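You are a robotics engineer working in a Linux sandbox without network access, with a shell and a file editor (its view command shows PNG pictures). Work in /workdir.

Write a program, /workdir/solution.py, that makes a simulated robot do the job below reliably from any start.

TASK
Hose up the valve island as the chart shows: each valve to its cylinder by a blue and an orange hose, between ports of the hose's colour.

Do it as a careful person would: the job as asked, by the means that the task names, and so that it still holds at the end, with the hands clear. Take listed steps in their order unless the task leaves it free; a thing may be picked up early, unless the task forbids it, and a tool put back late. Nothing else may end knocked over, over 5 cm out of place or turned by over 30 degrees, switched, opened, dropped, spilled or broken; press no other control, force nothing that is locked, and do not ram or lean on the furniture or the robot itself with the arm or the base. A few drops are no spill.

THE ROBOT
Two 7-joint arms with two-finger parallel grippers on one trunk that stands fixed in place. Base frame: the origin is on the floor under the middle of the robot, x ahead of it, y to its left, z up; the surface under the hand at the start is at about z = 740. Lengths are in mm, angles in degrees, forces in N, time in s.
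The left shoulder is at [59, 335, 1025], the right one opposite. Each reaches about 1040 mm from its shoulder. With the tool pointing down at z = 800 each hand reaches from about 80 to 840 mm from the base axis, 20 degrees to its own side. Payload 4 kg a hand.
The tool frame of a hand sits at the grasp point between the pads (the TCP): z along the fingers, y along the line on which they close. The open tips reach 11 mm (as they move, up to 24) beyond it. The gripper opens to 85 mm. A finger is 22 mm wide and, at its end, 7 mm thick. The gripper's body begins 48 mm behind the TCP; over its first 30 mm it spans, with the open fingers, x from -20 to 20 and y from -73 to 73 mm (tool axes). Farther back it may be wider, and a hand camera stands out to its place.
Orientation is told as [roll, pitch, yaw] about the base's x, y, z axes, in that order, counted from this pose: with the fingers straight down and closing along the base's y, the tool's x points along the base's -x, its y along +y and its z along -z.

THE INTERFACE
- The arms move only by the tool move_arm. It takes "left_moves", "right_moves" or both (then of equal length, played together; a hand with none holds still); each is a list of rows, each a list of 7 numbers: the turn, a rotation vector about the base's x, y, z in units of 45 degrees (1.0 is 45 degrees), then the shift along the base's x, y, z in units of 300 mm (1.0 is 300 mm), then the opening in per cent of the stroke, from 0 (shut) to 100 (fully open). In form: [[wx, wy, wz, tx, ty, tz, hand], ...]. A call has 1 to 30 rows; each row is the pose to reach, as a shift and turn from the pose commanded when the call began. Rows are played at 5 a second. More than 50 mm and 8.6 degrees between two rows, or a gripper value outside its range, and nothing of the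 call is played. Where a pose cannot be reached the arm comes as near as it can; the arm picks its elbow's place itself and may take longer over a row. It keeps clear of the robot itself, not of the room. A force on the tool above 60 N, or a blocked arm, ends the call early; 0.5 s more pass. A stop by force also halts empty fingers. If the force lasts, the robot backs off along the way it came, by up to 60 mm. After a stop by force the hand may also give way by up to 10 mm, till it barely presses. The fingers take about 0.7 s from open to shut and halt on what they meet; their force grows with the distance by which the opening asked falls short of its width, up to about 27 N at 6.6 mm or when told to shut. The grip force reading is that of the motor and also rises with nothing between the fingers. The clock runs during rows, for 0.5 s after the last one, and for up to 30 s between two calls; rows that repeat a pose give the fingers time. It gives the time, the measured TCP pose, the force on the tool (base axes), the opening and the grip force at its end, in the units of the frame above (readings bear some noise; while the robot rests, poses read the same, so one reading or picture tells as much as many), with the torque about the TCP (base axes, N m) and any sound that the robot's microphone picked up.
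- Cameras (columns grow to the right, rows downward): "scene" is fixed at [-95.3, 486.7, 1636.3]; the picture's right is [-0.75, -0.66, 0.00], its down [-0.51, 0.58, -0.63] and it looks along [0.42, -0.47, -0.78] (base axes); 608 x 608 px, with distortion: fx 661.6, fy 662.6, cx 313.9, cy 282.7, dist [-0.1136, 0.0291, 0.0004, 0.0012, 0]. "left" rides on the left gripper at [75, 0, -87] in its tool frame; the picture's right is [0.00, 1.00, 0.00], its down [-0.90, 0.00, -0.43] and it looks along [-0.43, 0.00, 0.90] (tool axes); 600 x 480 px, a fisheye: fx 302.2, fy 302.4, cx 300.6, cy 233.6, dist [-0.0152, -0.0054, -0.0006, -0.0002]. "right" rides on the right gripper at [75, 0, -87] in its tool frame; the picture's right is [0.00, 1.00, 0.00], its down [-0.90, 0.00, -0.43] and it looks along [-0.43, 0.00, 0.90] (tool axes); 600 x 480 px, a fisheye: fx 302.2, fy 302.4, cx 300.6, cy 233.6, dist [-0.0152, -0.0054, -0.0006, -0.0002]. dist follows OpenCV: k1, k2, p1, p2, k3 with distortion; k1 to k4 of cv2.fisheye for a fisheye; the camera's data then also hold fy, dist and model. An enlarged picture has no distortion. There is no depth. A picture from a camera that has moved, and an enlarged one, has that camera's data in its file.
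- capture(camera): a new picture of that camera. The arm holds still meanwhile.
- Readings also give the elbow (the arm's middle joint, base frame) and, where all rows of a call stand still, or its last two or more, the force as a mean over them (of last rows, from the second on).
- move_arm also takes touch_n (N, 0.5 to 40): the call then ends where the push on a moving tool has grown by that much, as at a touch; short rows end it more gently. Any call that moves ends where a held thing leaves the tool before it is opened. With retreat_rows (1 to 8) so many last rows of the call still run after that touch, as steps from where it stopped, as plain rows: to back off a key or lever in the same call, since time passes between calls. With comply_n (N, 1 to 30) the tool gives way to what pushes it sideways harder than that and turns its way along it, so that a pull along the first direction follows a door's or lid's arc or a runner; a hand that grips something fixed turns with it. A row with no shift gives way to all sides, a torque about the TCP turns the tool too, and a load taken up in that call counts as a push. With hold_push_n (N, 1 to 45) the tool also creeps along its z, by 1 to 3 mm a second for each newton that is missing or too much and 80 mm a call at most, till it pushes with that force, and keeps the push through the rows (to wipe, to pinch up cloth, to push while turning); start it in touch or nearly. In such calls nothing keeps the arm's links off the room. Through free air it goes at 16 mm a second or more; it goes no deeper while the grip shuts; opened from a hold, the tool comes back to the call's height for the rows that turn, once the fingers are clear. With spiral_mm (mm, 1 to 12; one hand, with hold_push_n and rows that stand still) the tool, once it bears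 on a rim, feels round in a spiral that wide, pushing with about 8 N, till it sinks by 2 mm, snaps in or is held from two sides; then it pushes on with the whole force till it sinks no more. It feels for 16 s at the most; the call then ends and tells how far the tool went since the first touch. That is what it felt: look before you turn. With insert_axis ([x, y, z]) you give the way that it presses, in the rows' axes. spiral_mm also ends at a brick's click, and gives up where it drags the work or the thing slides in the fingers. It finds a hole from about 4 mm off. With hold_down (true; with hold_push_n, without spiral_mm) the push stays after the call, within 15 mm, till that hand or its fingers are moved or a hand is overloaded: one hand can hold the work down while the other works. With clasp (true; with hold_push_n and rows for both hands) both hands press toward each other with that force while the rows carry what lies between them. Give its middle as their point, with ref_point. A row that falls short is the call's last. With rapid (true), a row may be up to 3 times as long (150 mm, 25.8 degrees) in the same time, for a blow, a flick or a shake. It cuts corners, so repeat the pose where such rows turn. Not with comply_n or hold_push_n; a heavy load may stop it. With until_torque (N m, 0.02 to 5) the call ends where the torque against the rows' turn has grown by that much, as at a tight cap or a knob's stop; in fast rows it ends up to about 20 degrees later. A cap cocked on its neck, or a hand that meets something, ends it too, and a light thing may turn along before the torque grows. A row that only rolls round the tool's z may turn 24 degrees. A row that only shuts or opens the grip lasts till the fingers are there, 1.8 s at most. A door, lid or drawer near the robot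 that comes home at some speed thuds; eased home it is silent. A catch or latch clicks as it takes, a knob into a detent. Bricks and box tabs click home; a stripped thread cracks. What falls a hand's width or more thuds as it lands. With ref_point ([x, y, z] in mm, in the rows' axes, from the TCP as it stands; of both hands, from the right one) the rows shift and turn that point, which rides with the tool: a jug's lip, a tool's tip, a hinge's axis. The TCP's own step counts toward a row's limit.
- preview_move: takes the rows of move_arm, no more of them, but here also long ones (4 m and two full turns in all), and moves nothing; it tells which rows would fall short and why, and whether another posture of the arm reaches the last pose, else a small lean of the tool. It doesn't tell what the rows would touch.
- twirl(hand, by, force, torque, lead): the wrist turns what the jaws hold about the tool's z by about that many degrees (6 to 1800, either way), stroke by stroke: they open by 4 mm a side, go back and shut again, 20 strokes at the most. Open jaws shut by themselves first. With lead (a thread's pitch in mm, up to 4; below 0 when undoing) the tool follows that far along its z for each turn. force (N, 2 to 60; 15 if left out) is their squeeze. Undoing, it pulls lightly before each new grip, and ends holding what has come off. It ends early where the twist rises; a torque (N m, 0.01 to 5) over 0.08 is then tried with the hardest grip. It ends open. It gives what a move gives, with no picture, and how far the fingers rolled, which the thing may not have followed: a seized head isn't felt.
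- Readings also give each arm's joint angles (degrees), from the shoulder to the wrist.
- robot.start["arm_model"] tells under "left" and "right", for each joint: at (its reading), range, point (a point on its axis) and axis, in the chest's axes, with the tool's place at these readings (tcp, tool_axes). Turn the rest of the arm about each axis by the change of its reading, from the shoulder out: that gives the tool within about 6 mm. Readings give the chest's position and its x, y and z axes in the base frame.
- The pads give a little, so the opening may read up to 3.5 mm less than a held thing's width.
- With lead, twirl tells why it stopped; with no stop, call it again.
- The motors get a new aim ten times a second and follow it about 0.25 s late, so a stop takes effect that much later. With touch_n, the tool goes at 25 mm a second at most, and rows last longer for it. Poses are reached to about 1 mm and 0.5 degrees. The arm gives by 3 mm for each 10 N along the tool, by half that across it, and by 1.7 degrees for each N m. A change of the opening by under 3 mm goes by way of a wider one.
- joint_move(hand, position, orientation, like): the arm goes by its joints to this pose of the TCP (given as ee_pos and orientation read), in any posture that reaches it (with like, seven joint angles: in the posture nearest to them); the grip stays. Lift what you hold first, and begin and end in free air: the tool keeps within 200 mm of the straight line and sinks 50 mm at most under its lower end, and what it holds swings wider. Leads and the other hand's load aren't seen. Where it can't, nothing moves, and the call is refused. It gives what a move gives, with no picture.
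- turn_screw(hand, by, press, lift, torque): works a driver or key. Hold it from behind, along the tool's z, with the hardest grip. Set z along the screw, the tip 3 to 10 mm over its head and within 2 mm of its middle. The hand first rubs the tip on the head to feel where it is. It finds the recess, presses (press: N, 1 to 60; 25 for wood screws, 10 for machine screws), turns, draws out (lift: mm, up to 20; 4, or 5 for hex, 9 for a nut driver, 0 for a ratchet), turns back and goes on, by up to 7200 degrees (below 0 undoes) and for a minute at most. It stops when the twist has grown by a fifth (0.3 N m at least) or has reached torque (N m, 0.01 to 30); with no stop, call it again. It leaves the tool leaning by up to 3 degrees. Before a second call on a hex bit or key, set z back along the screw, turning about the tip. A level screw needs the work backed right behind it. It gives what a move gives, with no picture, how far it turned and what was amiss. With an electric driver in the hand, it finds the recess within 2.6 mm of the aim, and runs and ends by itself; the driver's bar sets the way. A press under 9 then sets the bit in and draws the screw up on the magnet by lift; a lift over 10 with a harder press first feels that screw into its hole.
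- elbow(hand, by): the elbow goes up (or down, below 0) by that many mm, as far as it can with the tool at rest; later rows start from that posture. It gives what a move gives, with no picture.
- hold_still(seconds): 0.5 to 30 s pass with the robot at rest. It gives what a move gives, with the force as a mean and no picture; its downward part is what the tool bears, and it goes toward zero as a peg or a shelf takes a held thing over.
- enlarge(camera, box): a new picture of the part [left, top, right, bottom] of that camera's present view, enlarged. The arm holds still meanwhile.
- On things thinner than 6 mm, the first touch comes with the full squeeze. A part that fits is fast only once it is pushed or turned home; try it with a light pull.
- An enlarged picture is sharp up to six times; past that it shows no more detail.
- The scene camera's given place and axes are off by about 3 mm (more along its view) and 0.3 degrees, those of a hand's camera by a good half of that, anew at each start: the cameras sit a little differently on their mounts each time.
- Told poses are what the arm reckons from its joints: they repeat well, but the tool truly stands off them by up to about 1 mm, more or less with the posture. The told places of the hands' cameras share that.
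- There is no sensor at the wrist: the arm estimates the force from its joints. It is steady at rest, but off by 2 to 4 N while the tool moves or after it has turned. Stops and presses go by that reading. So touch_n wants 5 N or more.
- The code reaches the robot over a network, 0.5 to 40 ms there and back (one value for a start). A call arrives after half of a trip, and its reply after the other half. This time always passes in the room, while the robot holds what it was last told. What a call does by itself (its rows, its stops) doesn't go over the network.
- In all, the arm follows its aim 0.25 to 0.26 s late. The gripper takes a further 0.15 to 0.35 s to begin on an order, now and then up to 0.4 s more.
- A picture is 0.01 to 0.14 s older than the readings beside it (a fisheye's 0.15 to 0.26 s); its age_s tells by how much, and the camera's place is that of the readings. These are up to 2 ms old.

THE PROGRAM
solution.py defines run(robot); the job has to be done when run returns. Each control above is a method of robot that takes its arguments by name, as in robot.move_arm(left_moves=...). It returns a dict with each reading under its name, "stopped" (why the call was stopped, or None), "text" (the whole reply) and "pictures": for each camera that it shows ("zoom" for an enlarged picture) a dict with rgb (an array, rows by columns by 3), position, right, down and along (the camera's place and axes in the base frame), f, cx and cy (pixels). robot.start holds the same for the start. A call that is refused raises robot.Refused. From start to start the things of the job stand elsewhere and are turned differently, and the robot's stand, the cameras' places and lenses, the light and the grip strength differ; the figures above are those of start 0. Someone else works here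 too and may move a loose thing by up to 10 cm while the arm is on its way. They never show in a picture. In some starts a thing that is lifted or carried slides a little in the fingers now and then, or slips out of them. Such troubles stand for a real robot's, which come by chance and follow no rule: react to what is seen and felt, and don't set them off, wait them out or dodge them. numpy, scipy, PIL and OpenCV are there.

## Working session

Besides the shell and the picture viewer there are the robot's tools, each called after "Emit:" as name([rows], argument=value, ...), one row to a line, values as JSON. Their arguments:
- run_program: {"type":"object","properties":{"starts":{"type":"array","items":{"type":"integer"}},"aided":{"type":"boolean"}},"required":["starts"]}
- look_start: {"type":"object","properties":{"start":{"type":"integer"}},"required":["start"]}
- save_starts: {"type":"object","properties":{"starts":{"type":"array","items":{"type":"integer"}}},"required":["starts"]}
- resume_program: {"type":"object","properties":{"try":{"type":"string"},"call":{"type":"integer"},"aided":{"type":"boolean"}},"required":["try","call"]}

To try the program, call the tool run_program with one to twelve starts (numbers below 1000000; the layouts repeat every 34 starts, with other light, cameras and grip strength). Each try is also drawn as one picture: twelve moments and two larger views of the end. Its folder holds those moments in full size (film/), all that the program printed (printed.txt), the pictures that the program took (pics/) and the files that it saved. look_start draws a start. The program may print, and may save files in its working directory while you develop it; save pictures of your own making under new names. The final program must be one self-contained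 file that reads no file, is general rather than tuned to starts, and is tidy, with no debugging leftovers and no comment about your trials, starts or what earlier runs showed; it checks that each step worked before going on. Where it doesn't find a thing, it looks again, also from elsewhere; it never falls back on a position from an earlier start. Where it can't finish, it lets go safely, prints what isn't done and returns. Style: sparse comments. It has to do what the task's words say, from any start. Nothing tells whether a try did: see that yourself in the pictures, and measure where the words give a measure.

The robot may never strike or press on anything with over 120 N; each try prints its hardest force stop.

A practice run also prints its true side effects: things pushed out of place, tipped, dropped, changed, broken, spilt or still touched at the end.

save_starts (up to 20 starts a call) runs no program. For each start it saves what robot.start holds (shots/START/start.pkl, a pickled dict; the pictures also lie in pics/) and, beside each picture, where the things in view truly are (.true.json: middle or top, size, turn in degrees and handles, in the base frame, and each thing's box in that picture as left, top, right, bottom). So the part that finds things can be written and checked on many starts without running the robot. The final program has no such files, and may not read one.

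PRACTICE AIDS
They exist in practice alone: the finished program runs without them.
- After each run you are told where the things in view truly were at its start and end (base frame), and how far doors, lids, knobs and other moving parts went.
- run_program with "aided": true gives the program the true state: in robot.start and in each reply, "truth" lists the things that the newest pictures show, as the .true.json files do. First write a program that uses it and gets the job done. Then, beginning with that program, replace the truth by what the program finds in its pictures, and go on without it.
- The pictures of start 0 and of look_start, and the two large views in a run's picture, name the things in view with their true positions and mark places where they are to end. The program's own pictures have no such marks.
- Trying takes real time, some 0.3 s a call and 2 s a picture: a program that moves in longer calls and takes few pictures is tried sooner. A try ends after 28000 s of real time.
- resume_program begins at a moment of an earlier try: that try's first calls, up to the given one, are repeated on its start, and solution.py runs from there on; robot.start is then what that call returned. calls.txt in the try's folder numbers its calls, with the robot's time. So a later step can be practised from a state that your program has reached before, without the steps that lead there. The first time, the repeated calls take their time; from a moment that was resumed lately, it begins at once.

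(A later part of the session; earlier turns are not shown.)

```bash
cd /workdir; ls runs | tail -5; ls runs/022; for d in runs/022/*/; do echo "== $d"; cat $d/printed.txt 2>/dev/null | head -5; grep -E "FAILED|START OVER|NO GRASP|NOT THERE|NO FREE END|CARRY STOP|FORCE|FELL SHORT|HEARD|thumb|SHIFT|REFUSED|empty|calibration" $d/dbg.txt | cut -c1-200 | head -20; done
```

```text
022_start150
022_start152
022_start153
022_start156
022_start162
== runs/022/*/ls: cannot access 'runs/022': No such file or directory
grep: runs/022/*//dbg.txt: No such file or directory
```

```bash
cd /workdir; wc -l src/*.py; cat build.sh; cat src/a_*.py src/b_*.py
```

```text
  279 src/a_base.py
   44 src/b_kin.py
  118 src/c_ports.py
  300 src/d_plan.py
  277 src/e_plugs.py
  100 src/f_chart.py
   97 src/g_hold.py
  604 src/h_job.py
   65 src/z_rec.py
 1884 total
cat src/[a-y]_*.py src/z_rec.py > solution.py && python3 -m py_compile solution.py && wc -l solution.py
"""Hoses up a valve island by its chart.

Both hand cameras are calibrated on the ports, and the chart is read by matching its words to the
labels at the ports. Each plug is then taken off the table with a slanted hand, stood upright and
pressed into its port until it snaps. A last look makes sure that no port has been left empty.
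"""

import itertools
from types import SimpleNamespace

import cv2
import numpy as np
from scipy import ndimage
from scipy.optimize import least_squares
from scipy.spatial import cKDTree
from scipy.spatial.transform import Rotation

HANDS = ("left", "right")
COLOURS = ("blue", "orange")
PAIR = ("orange", "blue")
SIDE = {"left": 1, "right": -1}
UP = np.array([0.0, 0.0, 1.0])
DOWN_POSE = np.diag([-1.0, 1.0, -1.0])
TABLE = 740.0

# Sizes of the parts, in mm.
BODY, STEM, COLLAR, BEVEL = 22.0, 13.0, 8.0, 0.8
FLATS, CORNERS = 14.0, 16.1
HOSE, PINCHED = 330.0, 1.5
TETHER, HANGING = 266.0, 368.0
BLOCK_HEIGHT, PLATE_HEIGHT = 48.3, 8.0
RING_INNER, RING_OUTER, ROW_GAP = 6.0, 10.3, 40.0


class GiveUp(Exception):
    pass


def unit(v):
    v = np.asarray(v, float)
    return v / (np.linalg.norm(v, axis=-1, keepdims=True) + 1e-12)


def norm(v):
    return np.linalg.norm(v, axis=-1)


def turn(axis, degrees):
    return Rotation.from_rotvec(unit(axis) * np.radians(degrees)).as_matrix()


def heading(degrees):
    return np.array([np.cos(np.radians(degrees)), np.sin(np.radians(degrees)), 0.0])


def bearing(v):
    return np.degrees(np.arctan2(v[1], v[0]))


def wrap(degrees):
    return (degrees + 180.0) % 360.0 - 180.0


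def level(v):
    return np.asarray(v, float) * [1, 1, 0]


def attitude(yaw, pitch=0.0):
    """The tool pointing down, its fingers swung ahead by pitch, then turned by yaw."""
    return turn(UP, yaw) @ turn([0, 1, 0], -pitch) @ DOWN_POSE


def between(a, b):
    return Rotation.from_matrix(b @ a.T).as_rotvec(degrees=True)


def subdivide(poses, step, swing):
    """Poses along a path, at most step mm and swing degrees apart, without the first."""
    out = []
    for (p0, r0), (p1, r1) in zip(poses, poses[1:]):
        w = between(r0, r1)
        n = int(max(1, np.ceil(norm(p1 - p0) / step), np.ceil(norm(w) / swing)))
        parts = np.arange(1, n + 1)[:, None] / n
        turns = Rotation.from_rotvec(parts * w, degrees=True).as_matrix()
        out += [(p0 + (p1 - p0) * t, r @ r0) for t, r in zip(parts, turns)]
    return out


class View:
    """A picture with its camera model; fix is the camera's correction in the tool frame."""

    def __init__(self, picture, tool=None, fix=None):
        self.picture, self.tool = picture, tool
        self.rgb = picture["rgb"]
        u, _, vt = np.linalg.svd(np.array([picture[k] for k in ("right", "down", "along")], float))
        self.axes, self.origin = u @ vt, np.array(picture["position"], float)
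        if fix is not None:
            self.origin = self.origin + tool[1] @ fix[:3]
            self.axes = self.axes @ Rotation.from_rotvec(tool[1] @ fix[3:], degrees=True).as_matrix().T
        self.focal = np.array([picture["f"], picture.get("fy", picture["f"])], float)
        self.centre = np.array([picture["cx"], picture["cy"]], float)
        self.fisheye = picture.get("model") == "fisheye"
        self.dist = np.array(picture.get("dist", np.zeros(5)), float)
        self._tints, self._chromas = None, {}

    def _spread(self, t):
        t2, k = t * t, self.dist
        return 1 + t2 * (k[0] + t2 * (k[1] + t2 * (k[2] + t2 * k[3])))

    def pixel(self, points):
        q = (np.asarray(points, float) - self.origin) @ self.axes.T
        if self.fisheye:
            r = norm(q[..., :2]) + 1e-9
            t = np.minimum(np.arctan2(r, q[..., 2]), 1.5)
            return q[..., :2] * (t * self._spread(t) / r)[..., None] * self.focal + self.centre
        x = q[..., :2] / np.maximum(q[..., 2:], 1e-3)
        k1, k2, p1, p2, k3 = self.dist
        a, b = x[..., 0], x[..., 1]
        r2 = np.minimum(a * a + b * b, 2.0)
        g = 1 + r2 * (k1 + r2 * (k2 + r2 * k3))
        x = np.stack([a * g + 2 * p1 * a * b + p2 * (r2 + 2 * a * a),
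                      b * g + p1 * (r2 + 2 * b * b) + 2 * p2 * a * b], -1)
        return x * self.focal + self.centre

    def ray(self, pixels):
        x = (np.asarray(pixels, float) - self.centre) / self.focal
        if self.fisheye:
            d = norm(x) + 1e-9
            t = d
            for _ in range(6):
                t = d / self._spread(t)
            return np.concatenate([x * (np.sin(t) / d)[..., None], np.cos(t)[..., None]], -1) @ self.axes
        if self.dist.any():
            x = cv2.undistortPoints(x.reshape(-1, 1, 2), np.eye(3), self.dist).reshape(x.shape)
        return unit(np.concatenate([x, np.ones(x.shape[:-1] + (1,))], -1)) @ self.axes

    def sample(self, image, points):
        uv = self.pixel(points).astype(np.float32)
        grid = uv if uv.ndim == 3 else uv.reshape(-1, 1, 2)
        out = cv2.remap(image, grid[..., 0], grid[..., 1], cv2.INTER_LINEAR)
        return out.reshape(uv.shape[:-1] + image.shape[2:])

    def shows(self, points, margin=4):
        uv = self.pixel(points)
        size = np.array(self.rgb.shape[1::-1])
        inside = ((uv > margin) & (uv < size - margin)).all(-1)
        return inside & (norm((uv - self.centre) / self.focal) < 1.05)

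    def tint(self, colour):
        """Per pixel, about 1 on a thing of that colour and 0 off it."""
        if self._tints is None:
            r, g, b = cv2.split(np.log(cv2.GaussianBlur(self.rgb.astype(np.float32), (0, 0), 0.6) + 10))
            self._tints = {"orange": np.clip((r - g - 0.14) / 0.4, 0, 1),
                           "blue": np.clip(np.minimum((b - r + 0.05) / 0.8, (b - g + 0.02) / 0.36), 0, 1)}
        return self._tints[colour]

    def chroma(self, colour):
        """Like tint, but it falls off evenly across a blurred edge."""
        if colour not in self._chromas:
            rgb = cv2.GaussianBlur(self.rgb.astype(np.float32), (0, 0), 0.8)
            mix = np.float32({"blue": (-0.6, -0.4, 1.0), "orange": (1.0, -1.1, 0.0)}[colour])
            self._chromas[colour] = rgb @ mix / np.sqrt(rgb.max(2) + 10)
        return self._chromas[colour]


class Rig:
    """The robot, moved by absolute poses."""

    def __init__(self, robot):
        self.robot, self.now = robot, dict(robot.start)
        self.opening = {h: min(85.0, robot.start[h + "_width"]) for h in HANDS}
        self.fix, self.sounds = dict.fromkeys(HANDS), ""
        self.start_pose = {h: self.pose(h) for h in HANDS}

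    def call(self, name, **arguments):
        reply = getattr(self.robot, name)(**arguments)
        self.now.update({k: v for k, v in reply.items() if k.startswith(HANDS)})
        self.sounds += str(reply.get("heard", ""))
        return reply

    def pose(self, hand):
        angles = Rotation.from_euler("xyz", self.now[hand + "_orientation"], degrees=True)
        return np.array(self.now[hand + "_ee_pos"], float), angles.as_matrix() @ DOWN_POSE

    def joints(self, hand):
        return np.array(self.now[hand + "_joint angles"], float)

    def width(self, hand):
        return self.now[hand + "_width"]

    def force(self, hand):
        return np.array(self.now[hand + "_wrist_force"], float)

    def rows(self, hand, poses):
        p0, r0 = self.pose(hand)
        grip = float(np.clip(self.opening[hand] / 0.85, 0, 100))
        return [[*(between(r0, r) / 45).tolist(), *((p - p0) / 300).tolist(), grip] for p, r in poses]

    def play(self, hand, rows, goal, **options):
        """Gives None if the rows took the hand to the goal, else the reason why not."""
        stop = self.call("move_arm", **{hand + "_moves": rows}, **options)["stopped"]
        p, r = self.pose(hand)
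        return stop or ("fell short" if norm(p - goal[0]) > 4 or norm(between(r, goal[1])) > 3 else None)

    def move(self, hand, poses, step=40.0, swing=7.5, **options):
        """Follows the poses; gives None on arrival, else the reason why not."""
        todo = subdivide([self.pose(hand)] + list(poses), step, swing)
        while todo:
            part, todo = subdivide([self.pose(hand), todo[0]], 49.0, 8.4) + todo[1:20], todo[20:]
            stop = self.play(hand, self.rows(hand, part + ([] if todo else part[-1:] * 2)), part[-1], **options)
            if stop:
                return stop
        return None

    def glide(self, hand, poses, step=36.0):
        """Like move, but it gains and loses speed over the time in which a hanging hose swings to and fro."""
        todo = subdivide([self.pose(hand)] + list(poses), step, 6.5)
        easing = np.convolve(np.ones(5) / 5, np.ones(6) / 6)
        for part in np.array_split(np.arange(len(todo)), -(-len(todo) // 20)):
            rows = np.array(self.rows(hand, [todo[i] for i in part]))
            steps = np.diff(rows[:, :6], axis=0, prepend=0)
            eased = np.cumsum([np.convolve(column, easing) for column in steps.T], 1).T
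            stop = self.play(hand, [[*row, rows[0, 6]] for row in eased.tolist()], todo[part[-1]])
            if stop:
                return stop
        return None

    def can_follow(self, hand, poses):
        rows = np.array(self.rows(hand, subdivide([self.pose(hand)] + poses, 1000.0, 40.0)[:30]))
        for before, row in zip(rows[:, :3], rows[1:, :3]):
            row[:] = min(row, row - 8 * unit(row), key=lambda w: norm(w - before))
        text = self.robot.preview_move(**{hand + "_moves": rows.tolist()})["text"]
        return "hand would fall short" not in text

    def nudge(self, hand, step):
        """Turns and shifts the hand's aim, from which a hand under load stands off."""
        row = [*(step[:3] / 45).tolist(), *(step[3:] / 300).tolist(), self.opening[hand] / 0.85]
        return self.call("move_arm", **{hand + "_moves": [row] * 3})["stopped"]

    def bear_down(self, hand, upright, unloaded, limit, play):
        """Pushes down step by step, giving way sideways by up to play, until something snaps or the force passes the limit."""
        (p0, r0), aim, line = self.pose(hand), np.zeros(6), self.pose(hand)[0]
        for _ in range(14):
            force = self.force(hand) - unloaded
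            if "snap" in self.sounds or force[2] > limit or norm(aim[3:]) > 42:
                break
            off = level(self.pose(hand)[0] - line)
            aside = off + 0.4 * level(force)
            aside = unit(aside) * min(norm(aside), play)
            step = np.concatenate([0.7 * between(self.pose(hand)[1], upright), 0.75 * (aside - off) - 3 * UP])
            aim += step
            if self.nudge(hand, step):
                (p0, r0), aim = self.pose(hand), np.zeros(6)
        p, r = self.pose(hand)
        relief = np.concatenate([between(r0, r), p - p0]) - aim
        for _ in range(2):
            self.nudge(hand, relief / 2)

    def grip(self, hand, opening):
        self.opening[hand] = opening
        return self.call("move_arm", **{hand + "_moves": self.rows(hand, [self.pose(hand)] * 3)})

    def mounted(self, hand, picture):
        """The picture as a view from the hand's present pose; the camera's mount is taken as rigid."""
        first, (p0, r0), (p, r) = self.robot.start["pictures"][hand], self.start_pose[hand], self.pose(hand)
        place = {k: r @ r0.T @ first[k] for k in ("right", "down", "along")}
        place["position"] = p + r @ r0.T @ (first["position"] - p0)
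        return View({**picture, **place}, (p, r), self.fix[hand])

    def look(self, hand, target=None, radius=0.0):
        """A new picture, enlarged around the target if there is one."""
        if target is None:
            return self.mounted(hand, self.robot.capture(camera=hand)["pictures"][hand])
        camera = self.mounted(hand, self.robot.start["pictures"][hand])
        half = camera.focal * np.arctan2(radius, norm(target - camera.origin))
        size = np.array(camera.rgb.shape[1::-1])
        middle = np.clip(camera.pixel(target), 10, size - 10)
        box = [*np.maximum(middle - half, 0), *np.minimum(middle + half, size)]
        return self.mounted(hand, self.robot.enlarge(camera=hand, box=[int(v) for v in box])["pictures"]["zoom"])


class Arm:
    """Joint model of one arm; all methods take many postures at once."""

    def __init__(self, model, reading):
        axes = np.array(reading["chest axes"], float).T
        chest = np.array(reading["chest position"], float)
        self.zero = np.array(model["at"], float)
        self.low, self.high = np.array(model["range"], float).T
        self.points = np.array(model["point"]) @ axes.T + chest
        self.axes = unit(np.array(model["axis"]) @ axes.T)
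        self.tcp = axes @ model["tcp"] + chest
        self.tool = axes @ np.array(model["tool_axes"]).T
        self.cross = np.array([np.cross(np.eye(3), a) for a in self.axes])

    def forward(self, q):
        angle = np.radians(q - self.zero)
        r, t = np.tile(np.eye(3), (len(q), 1, 1)), np.zeros((len(q), 3))
        points, axes = [], []
        for i, k in enumerate(self.cross):
            a = angle[:, i, None, None]
            points.append(r @ self.points[i] + t)
            axes.append(r @ self.axes[i])
            r = r @ (np.eye(3) + np.sin(a) * k + (1 - np.cos(a)) * (k @ k))
            t = points[-1] - r @ self.points[i]
        return r @ self.tcp + t, r @ self.tool, np.stack(points, 1), np.stack(axes, 1)

    def approach(self, q, p, r, rounds=2):
        """Least joint motion toward the poses; gives the postures and how far they fall short."""
        for _ in range(rounds + 1):
            at, tool, points, axes = self.forward(q)
            error = np.hstack([(p - at) / 300, Rotation.from_matrix(r @ tool.transpose(0, 2, 1)).as_rotvec()])
            if _ == rounds:
                return q, 300 * norm(error)
            jacobian = np.concatenate([np.cross(axes, at[:, None] - points) / 300, axes], -1)
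            free = np.ones(q.shape + (1,))
            for _ in range(2):
                j = jacobian * free
                step = j @ np.linalg.solve(j.transpose(0, 2, 1) @ j + 1e-3 * np.eye(6), error[..., None])
                step = np.degrees(step[..., 0])
                free[((q >= self.high) & (step > 0)) | ((q <= self.low) & (step < 0))] = 0
            step *= np.minimum(1, 25 / (np.abs(step).max(1, keepdims=True) + 1e-9))
            q = np.clip(q + step, self.low, self.high)
```

```bash
cd /workdir; for d in runs/022_*/; do echo "== $d"; cat $d/printed.txt 2>/dev/null | head -5; grep -E "FAILED|START OVER|NO GRASP|NOT THERE|NO FREE END|CARRY STOP|FORCE|FELL SHORT|HEARD|thumb|SHIFT|REFUSED|empty|calibration" $d/dbg.txt | cut -c1-160 | grep -v "snap" | head -14; done
```

```text
== runs/022_start136/
[18 54s] calibration [4 5 8 8 8 8 8 8 6 7 4 6]
[106 244s]    FELL SHORT left [0.6 0.2 4.1]
[187 414s]    FELL SHORT left [0.3 0.3 4.1]
[498 1080s] empty set() still missing []
== runs/022_start137/
[19 48s] calibration [3 4 8 8 8 8 8 8 7 8 5 4]
[81 178s]    FELL SHORT right [ 0.2 -0.7 -4. ]
[244 506s]    FELL SHORT left [-0.   0.4  4.1]
[256 523s] SHIFT left [-96.8 171.1 746.6] [-157.7  140.     0. ] 2.08
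[408 860s]    FELL SHORT right [ 0.1 -0.3  4.2]
[511 1062s]    FELL SHORT left [0.1 0.3 4.3]
[528 1088s] empty set() still missing []
== runs/022_start140/
[19 48s] calibration [3 4 8 8 8 8 8 8 7 8 5 4]
[111 244s]    FELL SHORT right [-0.  -0.4 -4. ]
[495 1080s] empty set() still missing []
== runs/022_start142/
[19 53s] calibration [3 4 7 8 8 8 8 8 6 8 3 5]
[195 430s]    FELL SHORT right [-0.5 -0.4  5. ]
[414 899s] START OVER
[423 932s]    HEARD pop
[439 966s] empty set() still missing [[(1, 'orange'), (4, 'orange')], [(3, 'orange'), (0, 'orange')]]
[523 1147s]    REFUSED joint_move it found no way there; nothing moved
[596 1289s] empty set() still missing []
== runs/022_start147/
[21 53s] calibration [3 5 8 8 8 8 8 8 7 8 5 4]
[191 408s] NO GRASP cramped
[191 408s]    obs FAILED
[195 412s] SHIFT right [-149.8   67.7  746.8] [-190.4   -7.     0. ] 3.29
[442 971s]    FELL SHORT right [-1.3  3.6 -4.5]
[550 1184s] thumb
[574 1217s] empty set() still missing []
== runs/022_start148/
[19 52s] calibration [2 5 7 8 8 8 8 8 6 8 3 5]
[21 57s] calibration [3 6 8 9 9 8 9 8 6 8 3 5]
[422 903s]    FELL SHORT right [ 0.8 -0.2 -4.1]
[453 985s]    FELL SHORT right [ 1.6 -1.2  4.7]
[461 995s]    FELL SHORT right [-1.3  0.8 -4.2]
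[503 1066s] empty set() still missing []
== runs/022_start149/
[18 52s] calibration [4 5 7 8 8 8 8 8 7 8 6 6]
[113 247s]    REFUSED joint_move it found no way there; nothing moved
[196 426s]    FELL SHORT right [-0.6  4.7 -5. ]
[509 1089s] empty set() still missing []
== runs/022_start150/
[19 54s] calibration [3 4 8 8 8 8 8 8 7 8 4 6]
[52 117s] SHIFT right [-141.6 -408.2  747.1] [-150. -600.    0.] 3.55
[388 834s] thumb
[454 976s] NO GRASP cramped
[454 976s]    obs FAILED
[459 984s] SHIFT right [-177.4 -172.5  748.4] [-215.2 -118.4    0. ] 4.8
[509 1078s] thumb
[606 1270s] empty set() still missing []
== runs/022_start152/
[20 52s] calibration [2 5 7 8 8 8 8 8 6 8 1 5]
[23 60s] calibration [2 5 8 9 9 9 9 9 7 9 2 6]
[26 71s] calibration [ 3  6  9 10 10  9 10  9  7  9  2  6]
[29 81s] calibration [ 3  6  9 10 11  9 11  9  8 10  3  7]
[463 1037s]    FELL SHORT left [-0.6  0.   4.1]
[470 1046s]    FELL SHORT left [ 0.2 -0.  -4.2]
[511 1111s] empty set() still missing []
== runs/022_start153/
[19 51s] calibration [3 4 7 8 8 8 8 8 7 8 4 6]
[65 141s] CARRY STOP 0.0 [-156.6  439.4  794.8]
[67 145s]    obs FAILED
[210 443s] NO GRASP cramped
[210 443s]    obs FAILED
[214 448s] SHIFT left [-180.8 -150.3  745.5] [-220.2  -17.3    0. ] 3.31
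[338 690s]    FELL SHORT left [ 0.2 -0.2  4.5]
[346 700s]    FELL SHORT left [ 0.8  0.4 -4.1]
[384 803s]    FELL SHORT left [0.6 0.  4.8]
[392 813s]    FELL SHORT left [-1.3  0.3 -4.3]
[397 820s] SHIFT left [-154.8  -31.5  745.5] [-133.    -5.4    0. ] 2.37
[509 1042s]    FELL SHORT left [ 0.3 -0.1  4.2]
[517 1053s]    FELL SHORT left [-0.4  0.  -4.1]
[551 1144s]    FELL SHORT left [1.3 0.4 4.1]
== runs/022_start156/
[18 55s] calibration [3 4 6 8 8 8 8 8 6 8 5 6]
[500 1081s] empty set() still missing []
== runs/022_start162/
[18 60s] calibration [5 6 7 8 8 8 8 8 7 8 4 6]
[193 443s] thumb
[338 750s] SHIFT right [-128.1 -183.1  747. ] [-156.4 -215.2    0. ] 6.36
[395 890s]    REFUSED joint_move it found no way there; nothing moved
[431 962s] thumb
[556 1206s] empty set() still missing []
```

```bash
cd /workdir; cat src/h_job.py | head -320
```

```text
class Task(SimpleNamespace):
    """One way to take a plug somewhere: cost, hand, posture, hold, plug, and where to."""

    cramped = False


def cheapest(tasks):
    return min(filter(None, tasks), key=lambda task: task.cost, default=None)


class Job:
    def __init__(self, robot):
        self.rig = Rig(robot)
        self.plan = Planner(self.rig)
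        self.bench, self.known_landings, self.failed, self.lying, self.seated = None, {}, [], [], {}
        self.misses = {hand: [] for hand in HANDS}

    def use(self, hand):
        if not self.plan.park(HANDS[hand == "left"]):
            raise GiveUp("the idle arm cannot be taken out of the way")

    def find_ports(self):
        rig, plan = self.rig, self.plan
        views = [View(rig.robot.start["pictures"][h]) for h in HANDS]
        pairs = find_port_pairs(views, TABLE + BLOCK_HEIGHT)
        for spot, hand in itertools.product(((600, -130), (500, 0), (650, -280)), HANDS[::-1]):
            if len(pairs) == 6:
                break
            self.use(hand)
            target = np.array([*spot, TABLE])
            if plan.view_from(hand, [target + [-150 - 50 * k, 0, 480] for k in range(3)], target):
                views.append(rig.look(hand))
                pairs = max(find_port_pairs(views[-1:], TABLE + BLOCK_HEIGHT),
                            find_port_pairs(views, TABLE + BLOCK_HEIGHT), key=lambda p: len(p) == 6)
        if len(pairs) != 6:
            raise GiveUp("the ports were not found")
        plan.bench = Bench(pairs)

    def measure_ports(self):
        """Looks at the ports from several sides, to place them and the hands' cameras exactly."""
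        rough, views = self.plan.bench, []
        middle = rough.local(rough.pairs[:, 0])[:, 1].mean()

        def look(hand, eye, target, yaw):
            self.use(hand)
            nearer = np.array([-40, 50 * SIDE[hand], 15]) @ rough.axes
            if self.plan.view_from(hand, [eye + k * nearer for k in range(4)], target, yaw + np.array([0, 30, -30])):
                views.append((hand, self.rig.look(hand)))

        for hand, s in (("right", -1), ("left", 1)):
            for aim, (ahead, left, z), yaw in ((90, (-30, 100, 230), 180), (60, (-110, 140, 200), 90),
                                               (0, (-60, 150, 210), 240), (40, (-130, 20, 210), 30)):
                target = rough.world(20, middle + aim * s, rough.top)
                look(hand, rough.world(ahead, middle + left * s, rough.top + z), target, yaw * s)
        pairs, fix, counts = calibrate(views, rough.pairs)
        for yaw in (180, 120, 240):
            if counts.min() < 3:
                port = pairs.reshape(-1, 3)[counts.argmin()]
                look("left" if port[1] > -50 else "right", port + 210 * UP - 60 * rough.ahead, port, yaw)
                pairs, fix, counts = calibrate(views, rough.pairs)
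        if not counts.all():
            raise GiveUp("a port could not be seen clearly")
        self.rig.fix = fix
        self.bench = self.plan.bench = Bench(pairs)

    def two_views(self, spot, across, radius):
        """Two views of the spot, from eyes that lie apart in the direction across; none if no hand gets there."""
        bench = self.bench
        busy = [h for h in HANDS if not self.plan.is_parked(h) and spot[1] * SIDE[h] > -150]
        near = "left" if spot[1] > 0 else "right"
        middle = np.array([np.clip(spot[0], 330, bench.origin[0] - 20), spot[1], bench.table + 400])
        for hand in dict.fromkeys(busy + [near, HANDS[near == "left"]]):
            self.use(hand)
            views = []
            for eye in (middle - 60 * across, middle + 60 * across):
                toward = unit(np.array([330, 250 * SIDE[hand], eye[2]]) - middle)
                if self.plan.view_from(hand, [eye + 60 * k * toward for k in range(4)], spot):
                    views.append(self.rig.look(hand, spot, radius))
            if len(views) == 2:
                return views
        return []

    def look_at(self, sight, spot, across):
        spot = level(spot) + self.bench.table * UP
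        views = self.two_views(spot, across, 195.0)
        if views:
            sight.add(views, spot, 190.0)

    def views_of_ports(self):
        halves = self.bench.pairs[:3], self.bench.pairs[3:]
        return [view for half in halves for view in self.two_views(half[[0, -1]].mean((0, 1)), self.bench.ahead, 160.0)]

    def read_chart(self):
        """Notes the hoses that the chart asks for, with those in the back row and the longer ones first."""
        bench, rig, yaws = self.bench, self.rig, (180, 150, 210)
        labels = port_labels(self.views_of_ports(), bench)

        def eyes(hand, left):
            return [bench.world(-60 - 40 * k, left + 30 * k * SIDE[hand], bench.table + 420) for k in range(4)]

        for left, hand in itertools.product((0, 130, -130), sorted(HANDS, key=self.plan.is_parked)):
            self.use(hand)
            target = bench.world(220, left, bench.table + 130)
            views = [rig.look(hand) for u in (-70, 70) if self.plan.view_from(hand, eyes(hand, left + u), target, yaws)]
            lines = {colour: chart_lines(views, colour, bench) for colour in COLOURS} if len(views) == 2 else {}
            if [len(found) for found in lines.values()] != [len(bench.valves)] * 2:
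                continue
            sheet = bench.chart = Sheet(np.reshape(list(lines.values()), (-1, 3)), bench.ahead)
            self.plan.view_from(hand, eyes(hand, bench.local(sheet.middle - 300 * sheet.normal)[1]), sheet.middle, yaws)
            view = rig.look(hand, sheet.middle, 230)
            links = {colour: linked_ports(view, sheet, lines[colour], labels, bench.valves) for colour in COLOURS}
            if all(links.values()):
                for colour in COLOURS:
                    order = sorted(links[colour], key=lambda link: (bench.valves[1] not in link, -abs(link[0] - link[1])))
                    bench.hoses += [[(index, colour) for index in link] for link in order]
                return
        raise GiveUp("the chart could not be read")

    def empty_ports(self):
        views, bench = self.views_of_ports(), self.bench
        if not views:
            raise GiveUp("the ports could not be looked over")
        return {key for key in bench.filled if any(shows_empty(view, key[1], bench.port(key)) for view in views)}

    def setback(self, hand, task):
        """The cost of a task's likeness to those that have failed."""
        cost = 0
        for old in self.failed:
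            if norm(old.plug.centre - task.plug.centre) < 25 and (old.port is None) == (task.port is None):
                alike = old.hand == hand and old.port == task.port
                cost += 3 + 8 * old.cramped + 3 * alike + 3 * (alike and old.hold is task.hold and old.lean == task.lean)
        return cost

    def best(self, tasks):
        """The best of the tasks, which take one plug by one hold and lift it alike, with its arm; or None."""
        first, found = tasks[0], []
        hold = first.hold
        beginning = [raised(hold.pose(first.plug.centre, first.axis), h) for h in (200, 90, 0, 35)] + hold.path(first.lift)
        endings = [self.ending(task) for task in tasks]
        for hand in HANDS:
            choice = self.plan.choose(hand, 26.0, beginning, endings, [t.cost + self.setback(hand, t) for t in tasks])
            if choice:
                cost = choice[0] + 0.5 * self.plan.is_parked(hand)
                found.append(Task(**{**vars(tasks[choice[1]]), "cost": cost, "hand": hand, "posture": choice[2]}))
        return cheapest(found)

    def ending(self, task):
        """The poses of a task that follow the lift."""
        path = task.hold.path(task.way)
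        return path + (task.hold.insertion(self.bench.port(task.port), task.back) if task.port else [raised(path[-1], 160)])

    def best_slanted(self, tasks):
        """The best of the tasks by the steeper hold or, where that serves badly, by the flatter one."""
        found = None
        for extra, hold in zip((0, 2), SLANTED):
            if tasks and (found is None or found.cost > min(t.cost for t in tasks) + 4):
                found = cheapest([found, self.best([Task(**{**vars(t), "cost": t.cost + extra, "hold": hold}) for t in tasks])])
        return found

    def plan_first(self, plug, tail, goals):
        """The best way to lift a loose hose and to put this plug into a port; goals are (cost, ports, resting place)."""
        bench, tasks = self.bench, []
        lift = hoist(bench, plug, tail)
        for (cost, (port, other), rest), lean in itertools.product(goals, LEANS):
            back, inward = turn(UP, lean) @ -bench.ahead, unit(level(bench.port(port) - rest))
            # Turned this way round, the plug twists the hose by as much as the second plug will untwist it.
            twist = bench.side(port, other) * wrap(bearing(inward) - bearing(back))
            if 0 < twist < 160:
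                for way in lay_down(bench, lift[-1][-1], rest, inward):
                    way = way + [stand_up(bench, way[-1][-1], bench.port(port), back)]
                    tasks.append(Task(cost=cost + (twist / 100) ** 2 + (lean / 60) ** 2, plug=plug, axis=plug.axis,
                                      lift=lift, way=way, port=port, lean=lean, back=back, rest=rest))
        return self.best_slanted(tasks)

    def plan_second(self, plug, first, second, cost=0.0):
        """The best way to put the free plug of the hose that sits in the first port into the second."""
        bench, tasks = self.bench, []
        inward = level(bench.port(first) - plug.centre)
        lift = level(plug.centre) + unit(inward) * max(norm(inward) - 260, 0) + (bench.table + 110) * UP, plug.axis
        for lean in LEANS:
            back = turn(UP, lean) @ -bench.ahead
            swing = wrap(bearing(back) - bearing(plug.axis))
            tasks.append(Task(cost=cost + (swing / 90) ** 2 + (lean / 45) ** 2, plug=plug, axis=plug.axis, lift=[[lift]],
                              way=[stand_up(bench, lift, bench.port(second), back)], port=second, lean=lean,
                              back=back, rest=plug.centre))
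        return self.best_slanted(tasks)

    def landings(self, first, second):
        """Places for the free plug of a hose that sits in the first port, and the costs of taking it on to the second."""
        bench, anchor, side = self.bench, self.bench.port(first), self.bench.side(first, second)
        if (first, second) not in self.known_landings:
            angles, filled = np.arange(-66, 67, 6), bench.filled
            ways = np.array([turn(UP, -side * a) @ -bench.ahead for a in angles])
            places, costs = level(anchor) + TETHER * ways, np.full(len(ways), 15.0)
            bench.filled = filled | {first}
            offside = (np.maximum(np.abs(bench.local(places)[:, 0] + 178) - 30, 0) / 15) ** 2
            for i in np.flatnonzero(offside < 20):
                # The hose draws a plug that is let go a little back, and its twist turns it.
                centre = places[i] - 12 * ways[i] + (bench.table + FLATS / 2) * UP
                task = self.plan_second(Plug(first[1], centre, turn(UP, 20 * side) @ ways[i]), first, second)
                costs[i] = min(task.cost if task else np.inf, 15.0)
            bench.filled = filled
            costs = ndimage.gaussian_filter1d(costs, 0.8) + offside + ((90 - angles) / 90) ** 2
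            self.known_landings[first, second] = places, costs, angles
        return self.known_landings[first, second]

    def plan_shift(self, plug, pivot, places, costs):
        """The best way to lay the plug down at one of the places, with its hose toward the pivot."""
        bench, here = self.bench, level(plug.centre)
        costs = costs + norm(places - here) / 150 + 5 * (norm(places - here) < 30)
        axis, height = unit(level(plug.axis) + 1e-3 * bench.left), max(bench.table + 85, plug.centre[2] + 45)
        ways = []
        for i in best_apart(costs, places, 5, 35):
            middle, end = (here + places[i]) / 2, unit(level(places[i] - pivot))
            middle += min(-130 - bench.local(middle)[0], 0) * bench.ahead
            over, down = ((places[i] + (bench.table + z) * UP, end) for z in (85, FLATS / 2 + 0.5))
            ways.append((costs[i], places[i], [[(middle + height * UP, unit(axis + end)), over], [down]]))
        return cheapest(self.best([Task(cost=cost, hold=hold, plug=plug, axis=axis, lift=[[(here + height * UP, axis)]], way=way,
                                        port=None, lean=0, rest=rest) for cost, rest, way in ways]) for hold in UPRIGHT)

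    def look_closely(self, task):
        """From over the plug, two views across it; gives the sight and the plug as it lies now."""
        rig, plug, views, slanted = self.rig, task.plug, [], task.hold in SLANTED
        p, r = raised(task.hold.pose(plug.centre, task.axis), 90 if slanted else 130)
        for shift in (-28, 28):
            if rig.move(task.hand, [(p + shift * r[:, 1], r)]):
                return None, None
            views.append(rig.look(task.hand, plug.centre, 65))
        sight = Sight(self.bench).add(views, plug.centre, 62, (2.5, 14.0) if slanted else (2.5,))
        same = [q for q in sight.plugs if q.colour == plug.colour and norm(q.centre - plug.centre) < 15]
        return sight, next((q for q in same if not slanted or q.axis @ plug.axis > 0.9), None)

    def grasp(self, task):
        """Shuts the fingers on the task's plug and lifts it; gives the pose in which it was taken, or None."""
        rig, hand, hold, slanted = self.rig, task.hand, task.hold, task.hold in SLANTED
        self.use(hand)
        rig.opening[hand] = 85.0
        if not self.plan.go(hand, raised(hold.pose(task.plug.centre, task.axis), 200), task.posture):
            return None
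        sight, plug = self.look_closely(task)
        if plug is None:
            return None
        pose, obstacles = hold.pose(plug.centre, plug.axis if slanted else task.axis), sight.obstacles(plug)
        shifts = [np.zeros(3)] + ([] if slanted else [7 * task.axis, -7 * task.axis, 12 * task.axis, 3 * UP])
        ways = [((pose[0] + shift, pose[1]), opening) for shift in shifts for opening in (32.0, 27.0, 22.0)]
        rooms = [finger_room(goal, obstacles, opening) for goal, opening in ways]
        if slanted and max(rooms) < -0.5:
            task.cramped = True
            return None
        if len(self.failed) < 8 and not rig.can_follow(hand, [pose] + hold.path(task.lift) + self.ending(task)):
            return None
        goal, opening = ways[int(np.argmax(np.minimum(rooms, 0.4)))]
        rig.grip(hand, opening)
        if rig.move(hand, [raised(goal, 16)]) is None:
            rig.move(hand, [goal], step=4, touch_n=8)
        taken = rig.pose(hand)
        if taken[0][2] - pose[0][2] < (3 if slanted else 6):
            rig.grip(hand, 0.0)
            if abs(rig.width(hand) - 15) < (2.5 if slanted else 7.5) and rig.move(hand, [raised(taken, 30)], step=15) is None:
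                return taken
        self.let_go(hand, taken)
        return None

    def holds(self, hand, least=7.5):
        return self.rig.opening[hand] == 0 and self.rig.width(hand) > least

    def let_go(self, hand, pose):
        """Lowers what the hand holds to the pose, opens and rises."""
        rig = self.rig
        if self.holds(hand, PINCHED):
            rig.move(hand, [raised(pose, 1)], step=10, touch_n=8)
        rig.grip(hand, 27.0)
        if rig.pose(hand)[0][2] < self.bench.top:
            rig.move(hand, [raised(rig.pose(hand), 60)])
        self.withdraw(hand)

    def withdraw(self, hand):
        """Takes the open hand up and toward the robot, away from the hoses."""
        rig, bench = self.rig, self.bench
        p, r = rig.pose(hand)
        upright = Rotation.align_vectors([-UP], [r[:, 2]])[0].as_matrix() @ r
        ahead, left, _ = bench.local(p)
        left -= r[:, 2] @ bench.left * 40
        ways = [[(bench.world(min(ahead, v), left, p[2] + 50), r),
                 (bench.world(min(ahead, v), left, max(bench.table + z, p[2])), turned)]
                for z in (260, 190) for v in (-90, -60, -30, 100) for turned in (upright, r)]
        costs = self.plan.direct(hand, ways)[0] + 0.3 * np.arange(len(ways))
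        rig.move(hand, ways[int(np.argmin(costs))] if np.isfinite(costs.min()) else [(p + 40 * UP - 80 * r[:, 2], r)])

    def carry(self, hand, legs, passed):
        """Takes the held plug along the legs and notes the poses passed; tells whether it got to the end."""
        for leg in legs:
            if self.rig.glide(hand, leg) or not self.holds(hand):
                return False
            passed += leg
        return True

    def put_back(self, hand, passed):
        """Takes the plug back along the poses passed, to where it was picked up."""
        if self.holds(hand, PINCHED):
            self.rig.move(hand, passed[:0:-1], step=25, swing=6)
        self.let_go(hand, passed[0])

    def shift(self, task):
        """Lays the task's plug down at its new place; tells whether it did."""
        taken = self.grasp(task)
        self.failed.append(task)
        if taken is None:
            return False
        *legs, (down,) = [task.hold.path([leg]) for leg in task.lift + task.way]
        passed = [taken, raised(taken, 30)]
        if not self.carry(task.hand, legs + [[raised(down, 15)]], passed):
            self.put_back(task.hand, passed)
            return False
        self.let_go(task.hand, down)
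        return True

    def in_hand(self, task, hold):
```

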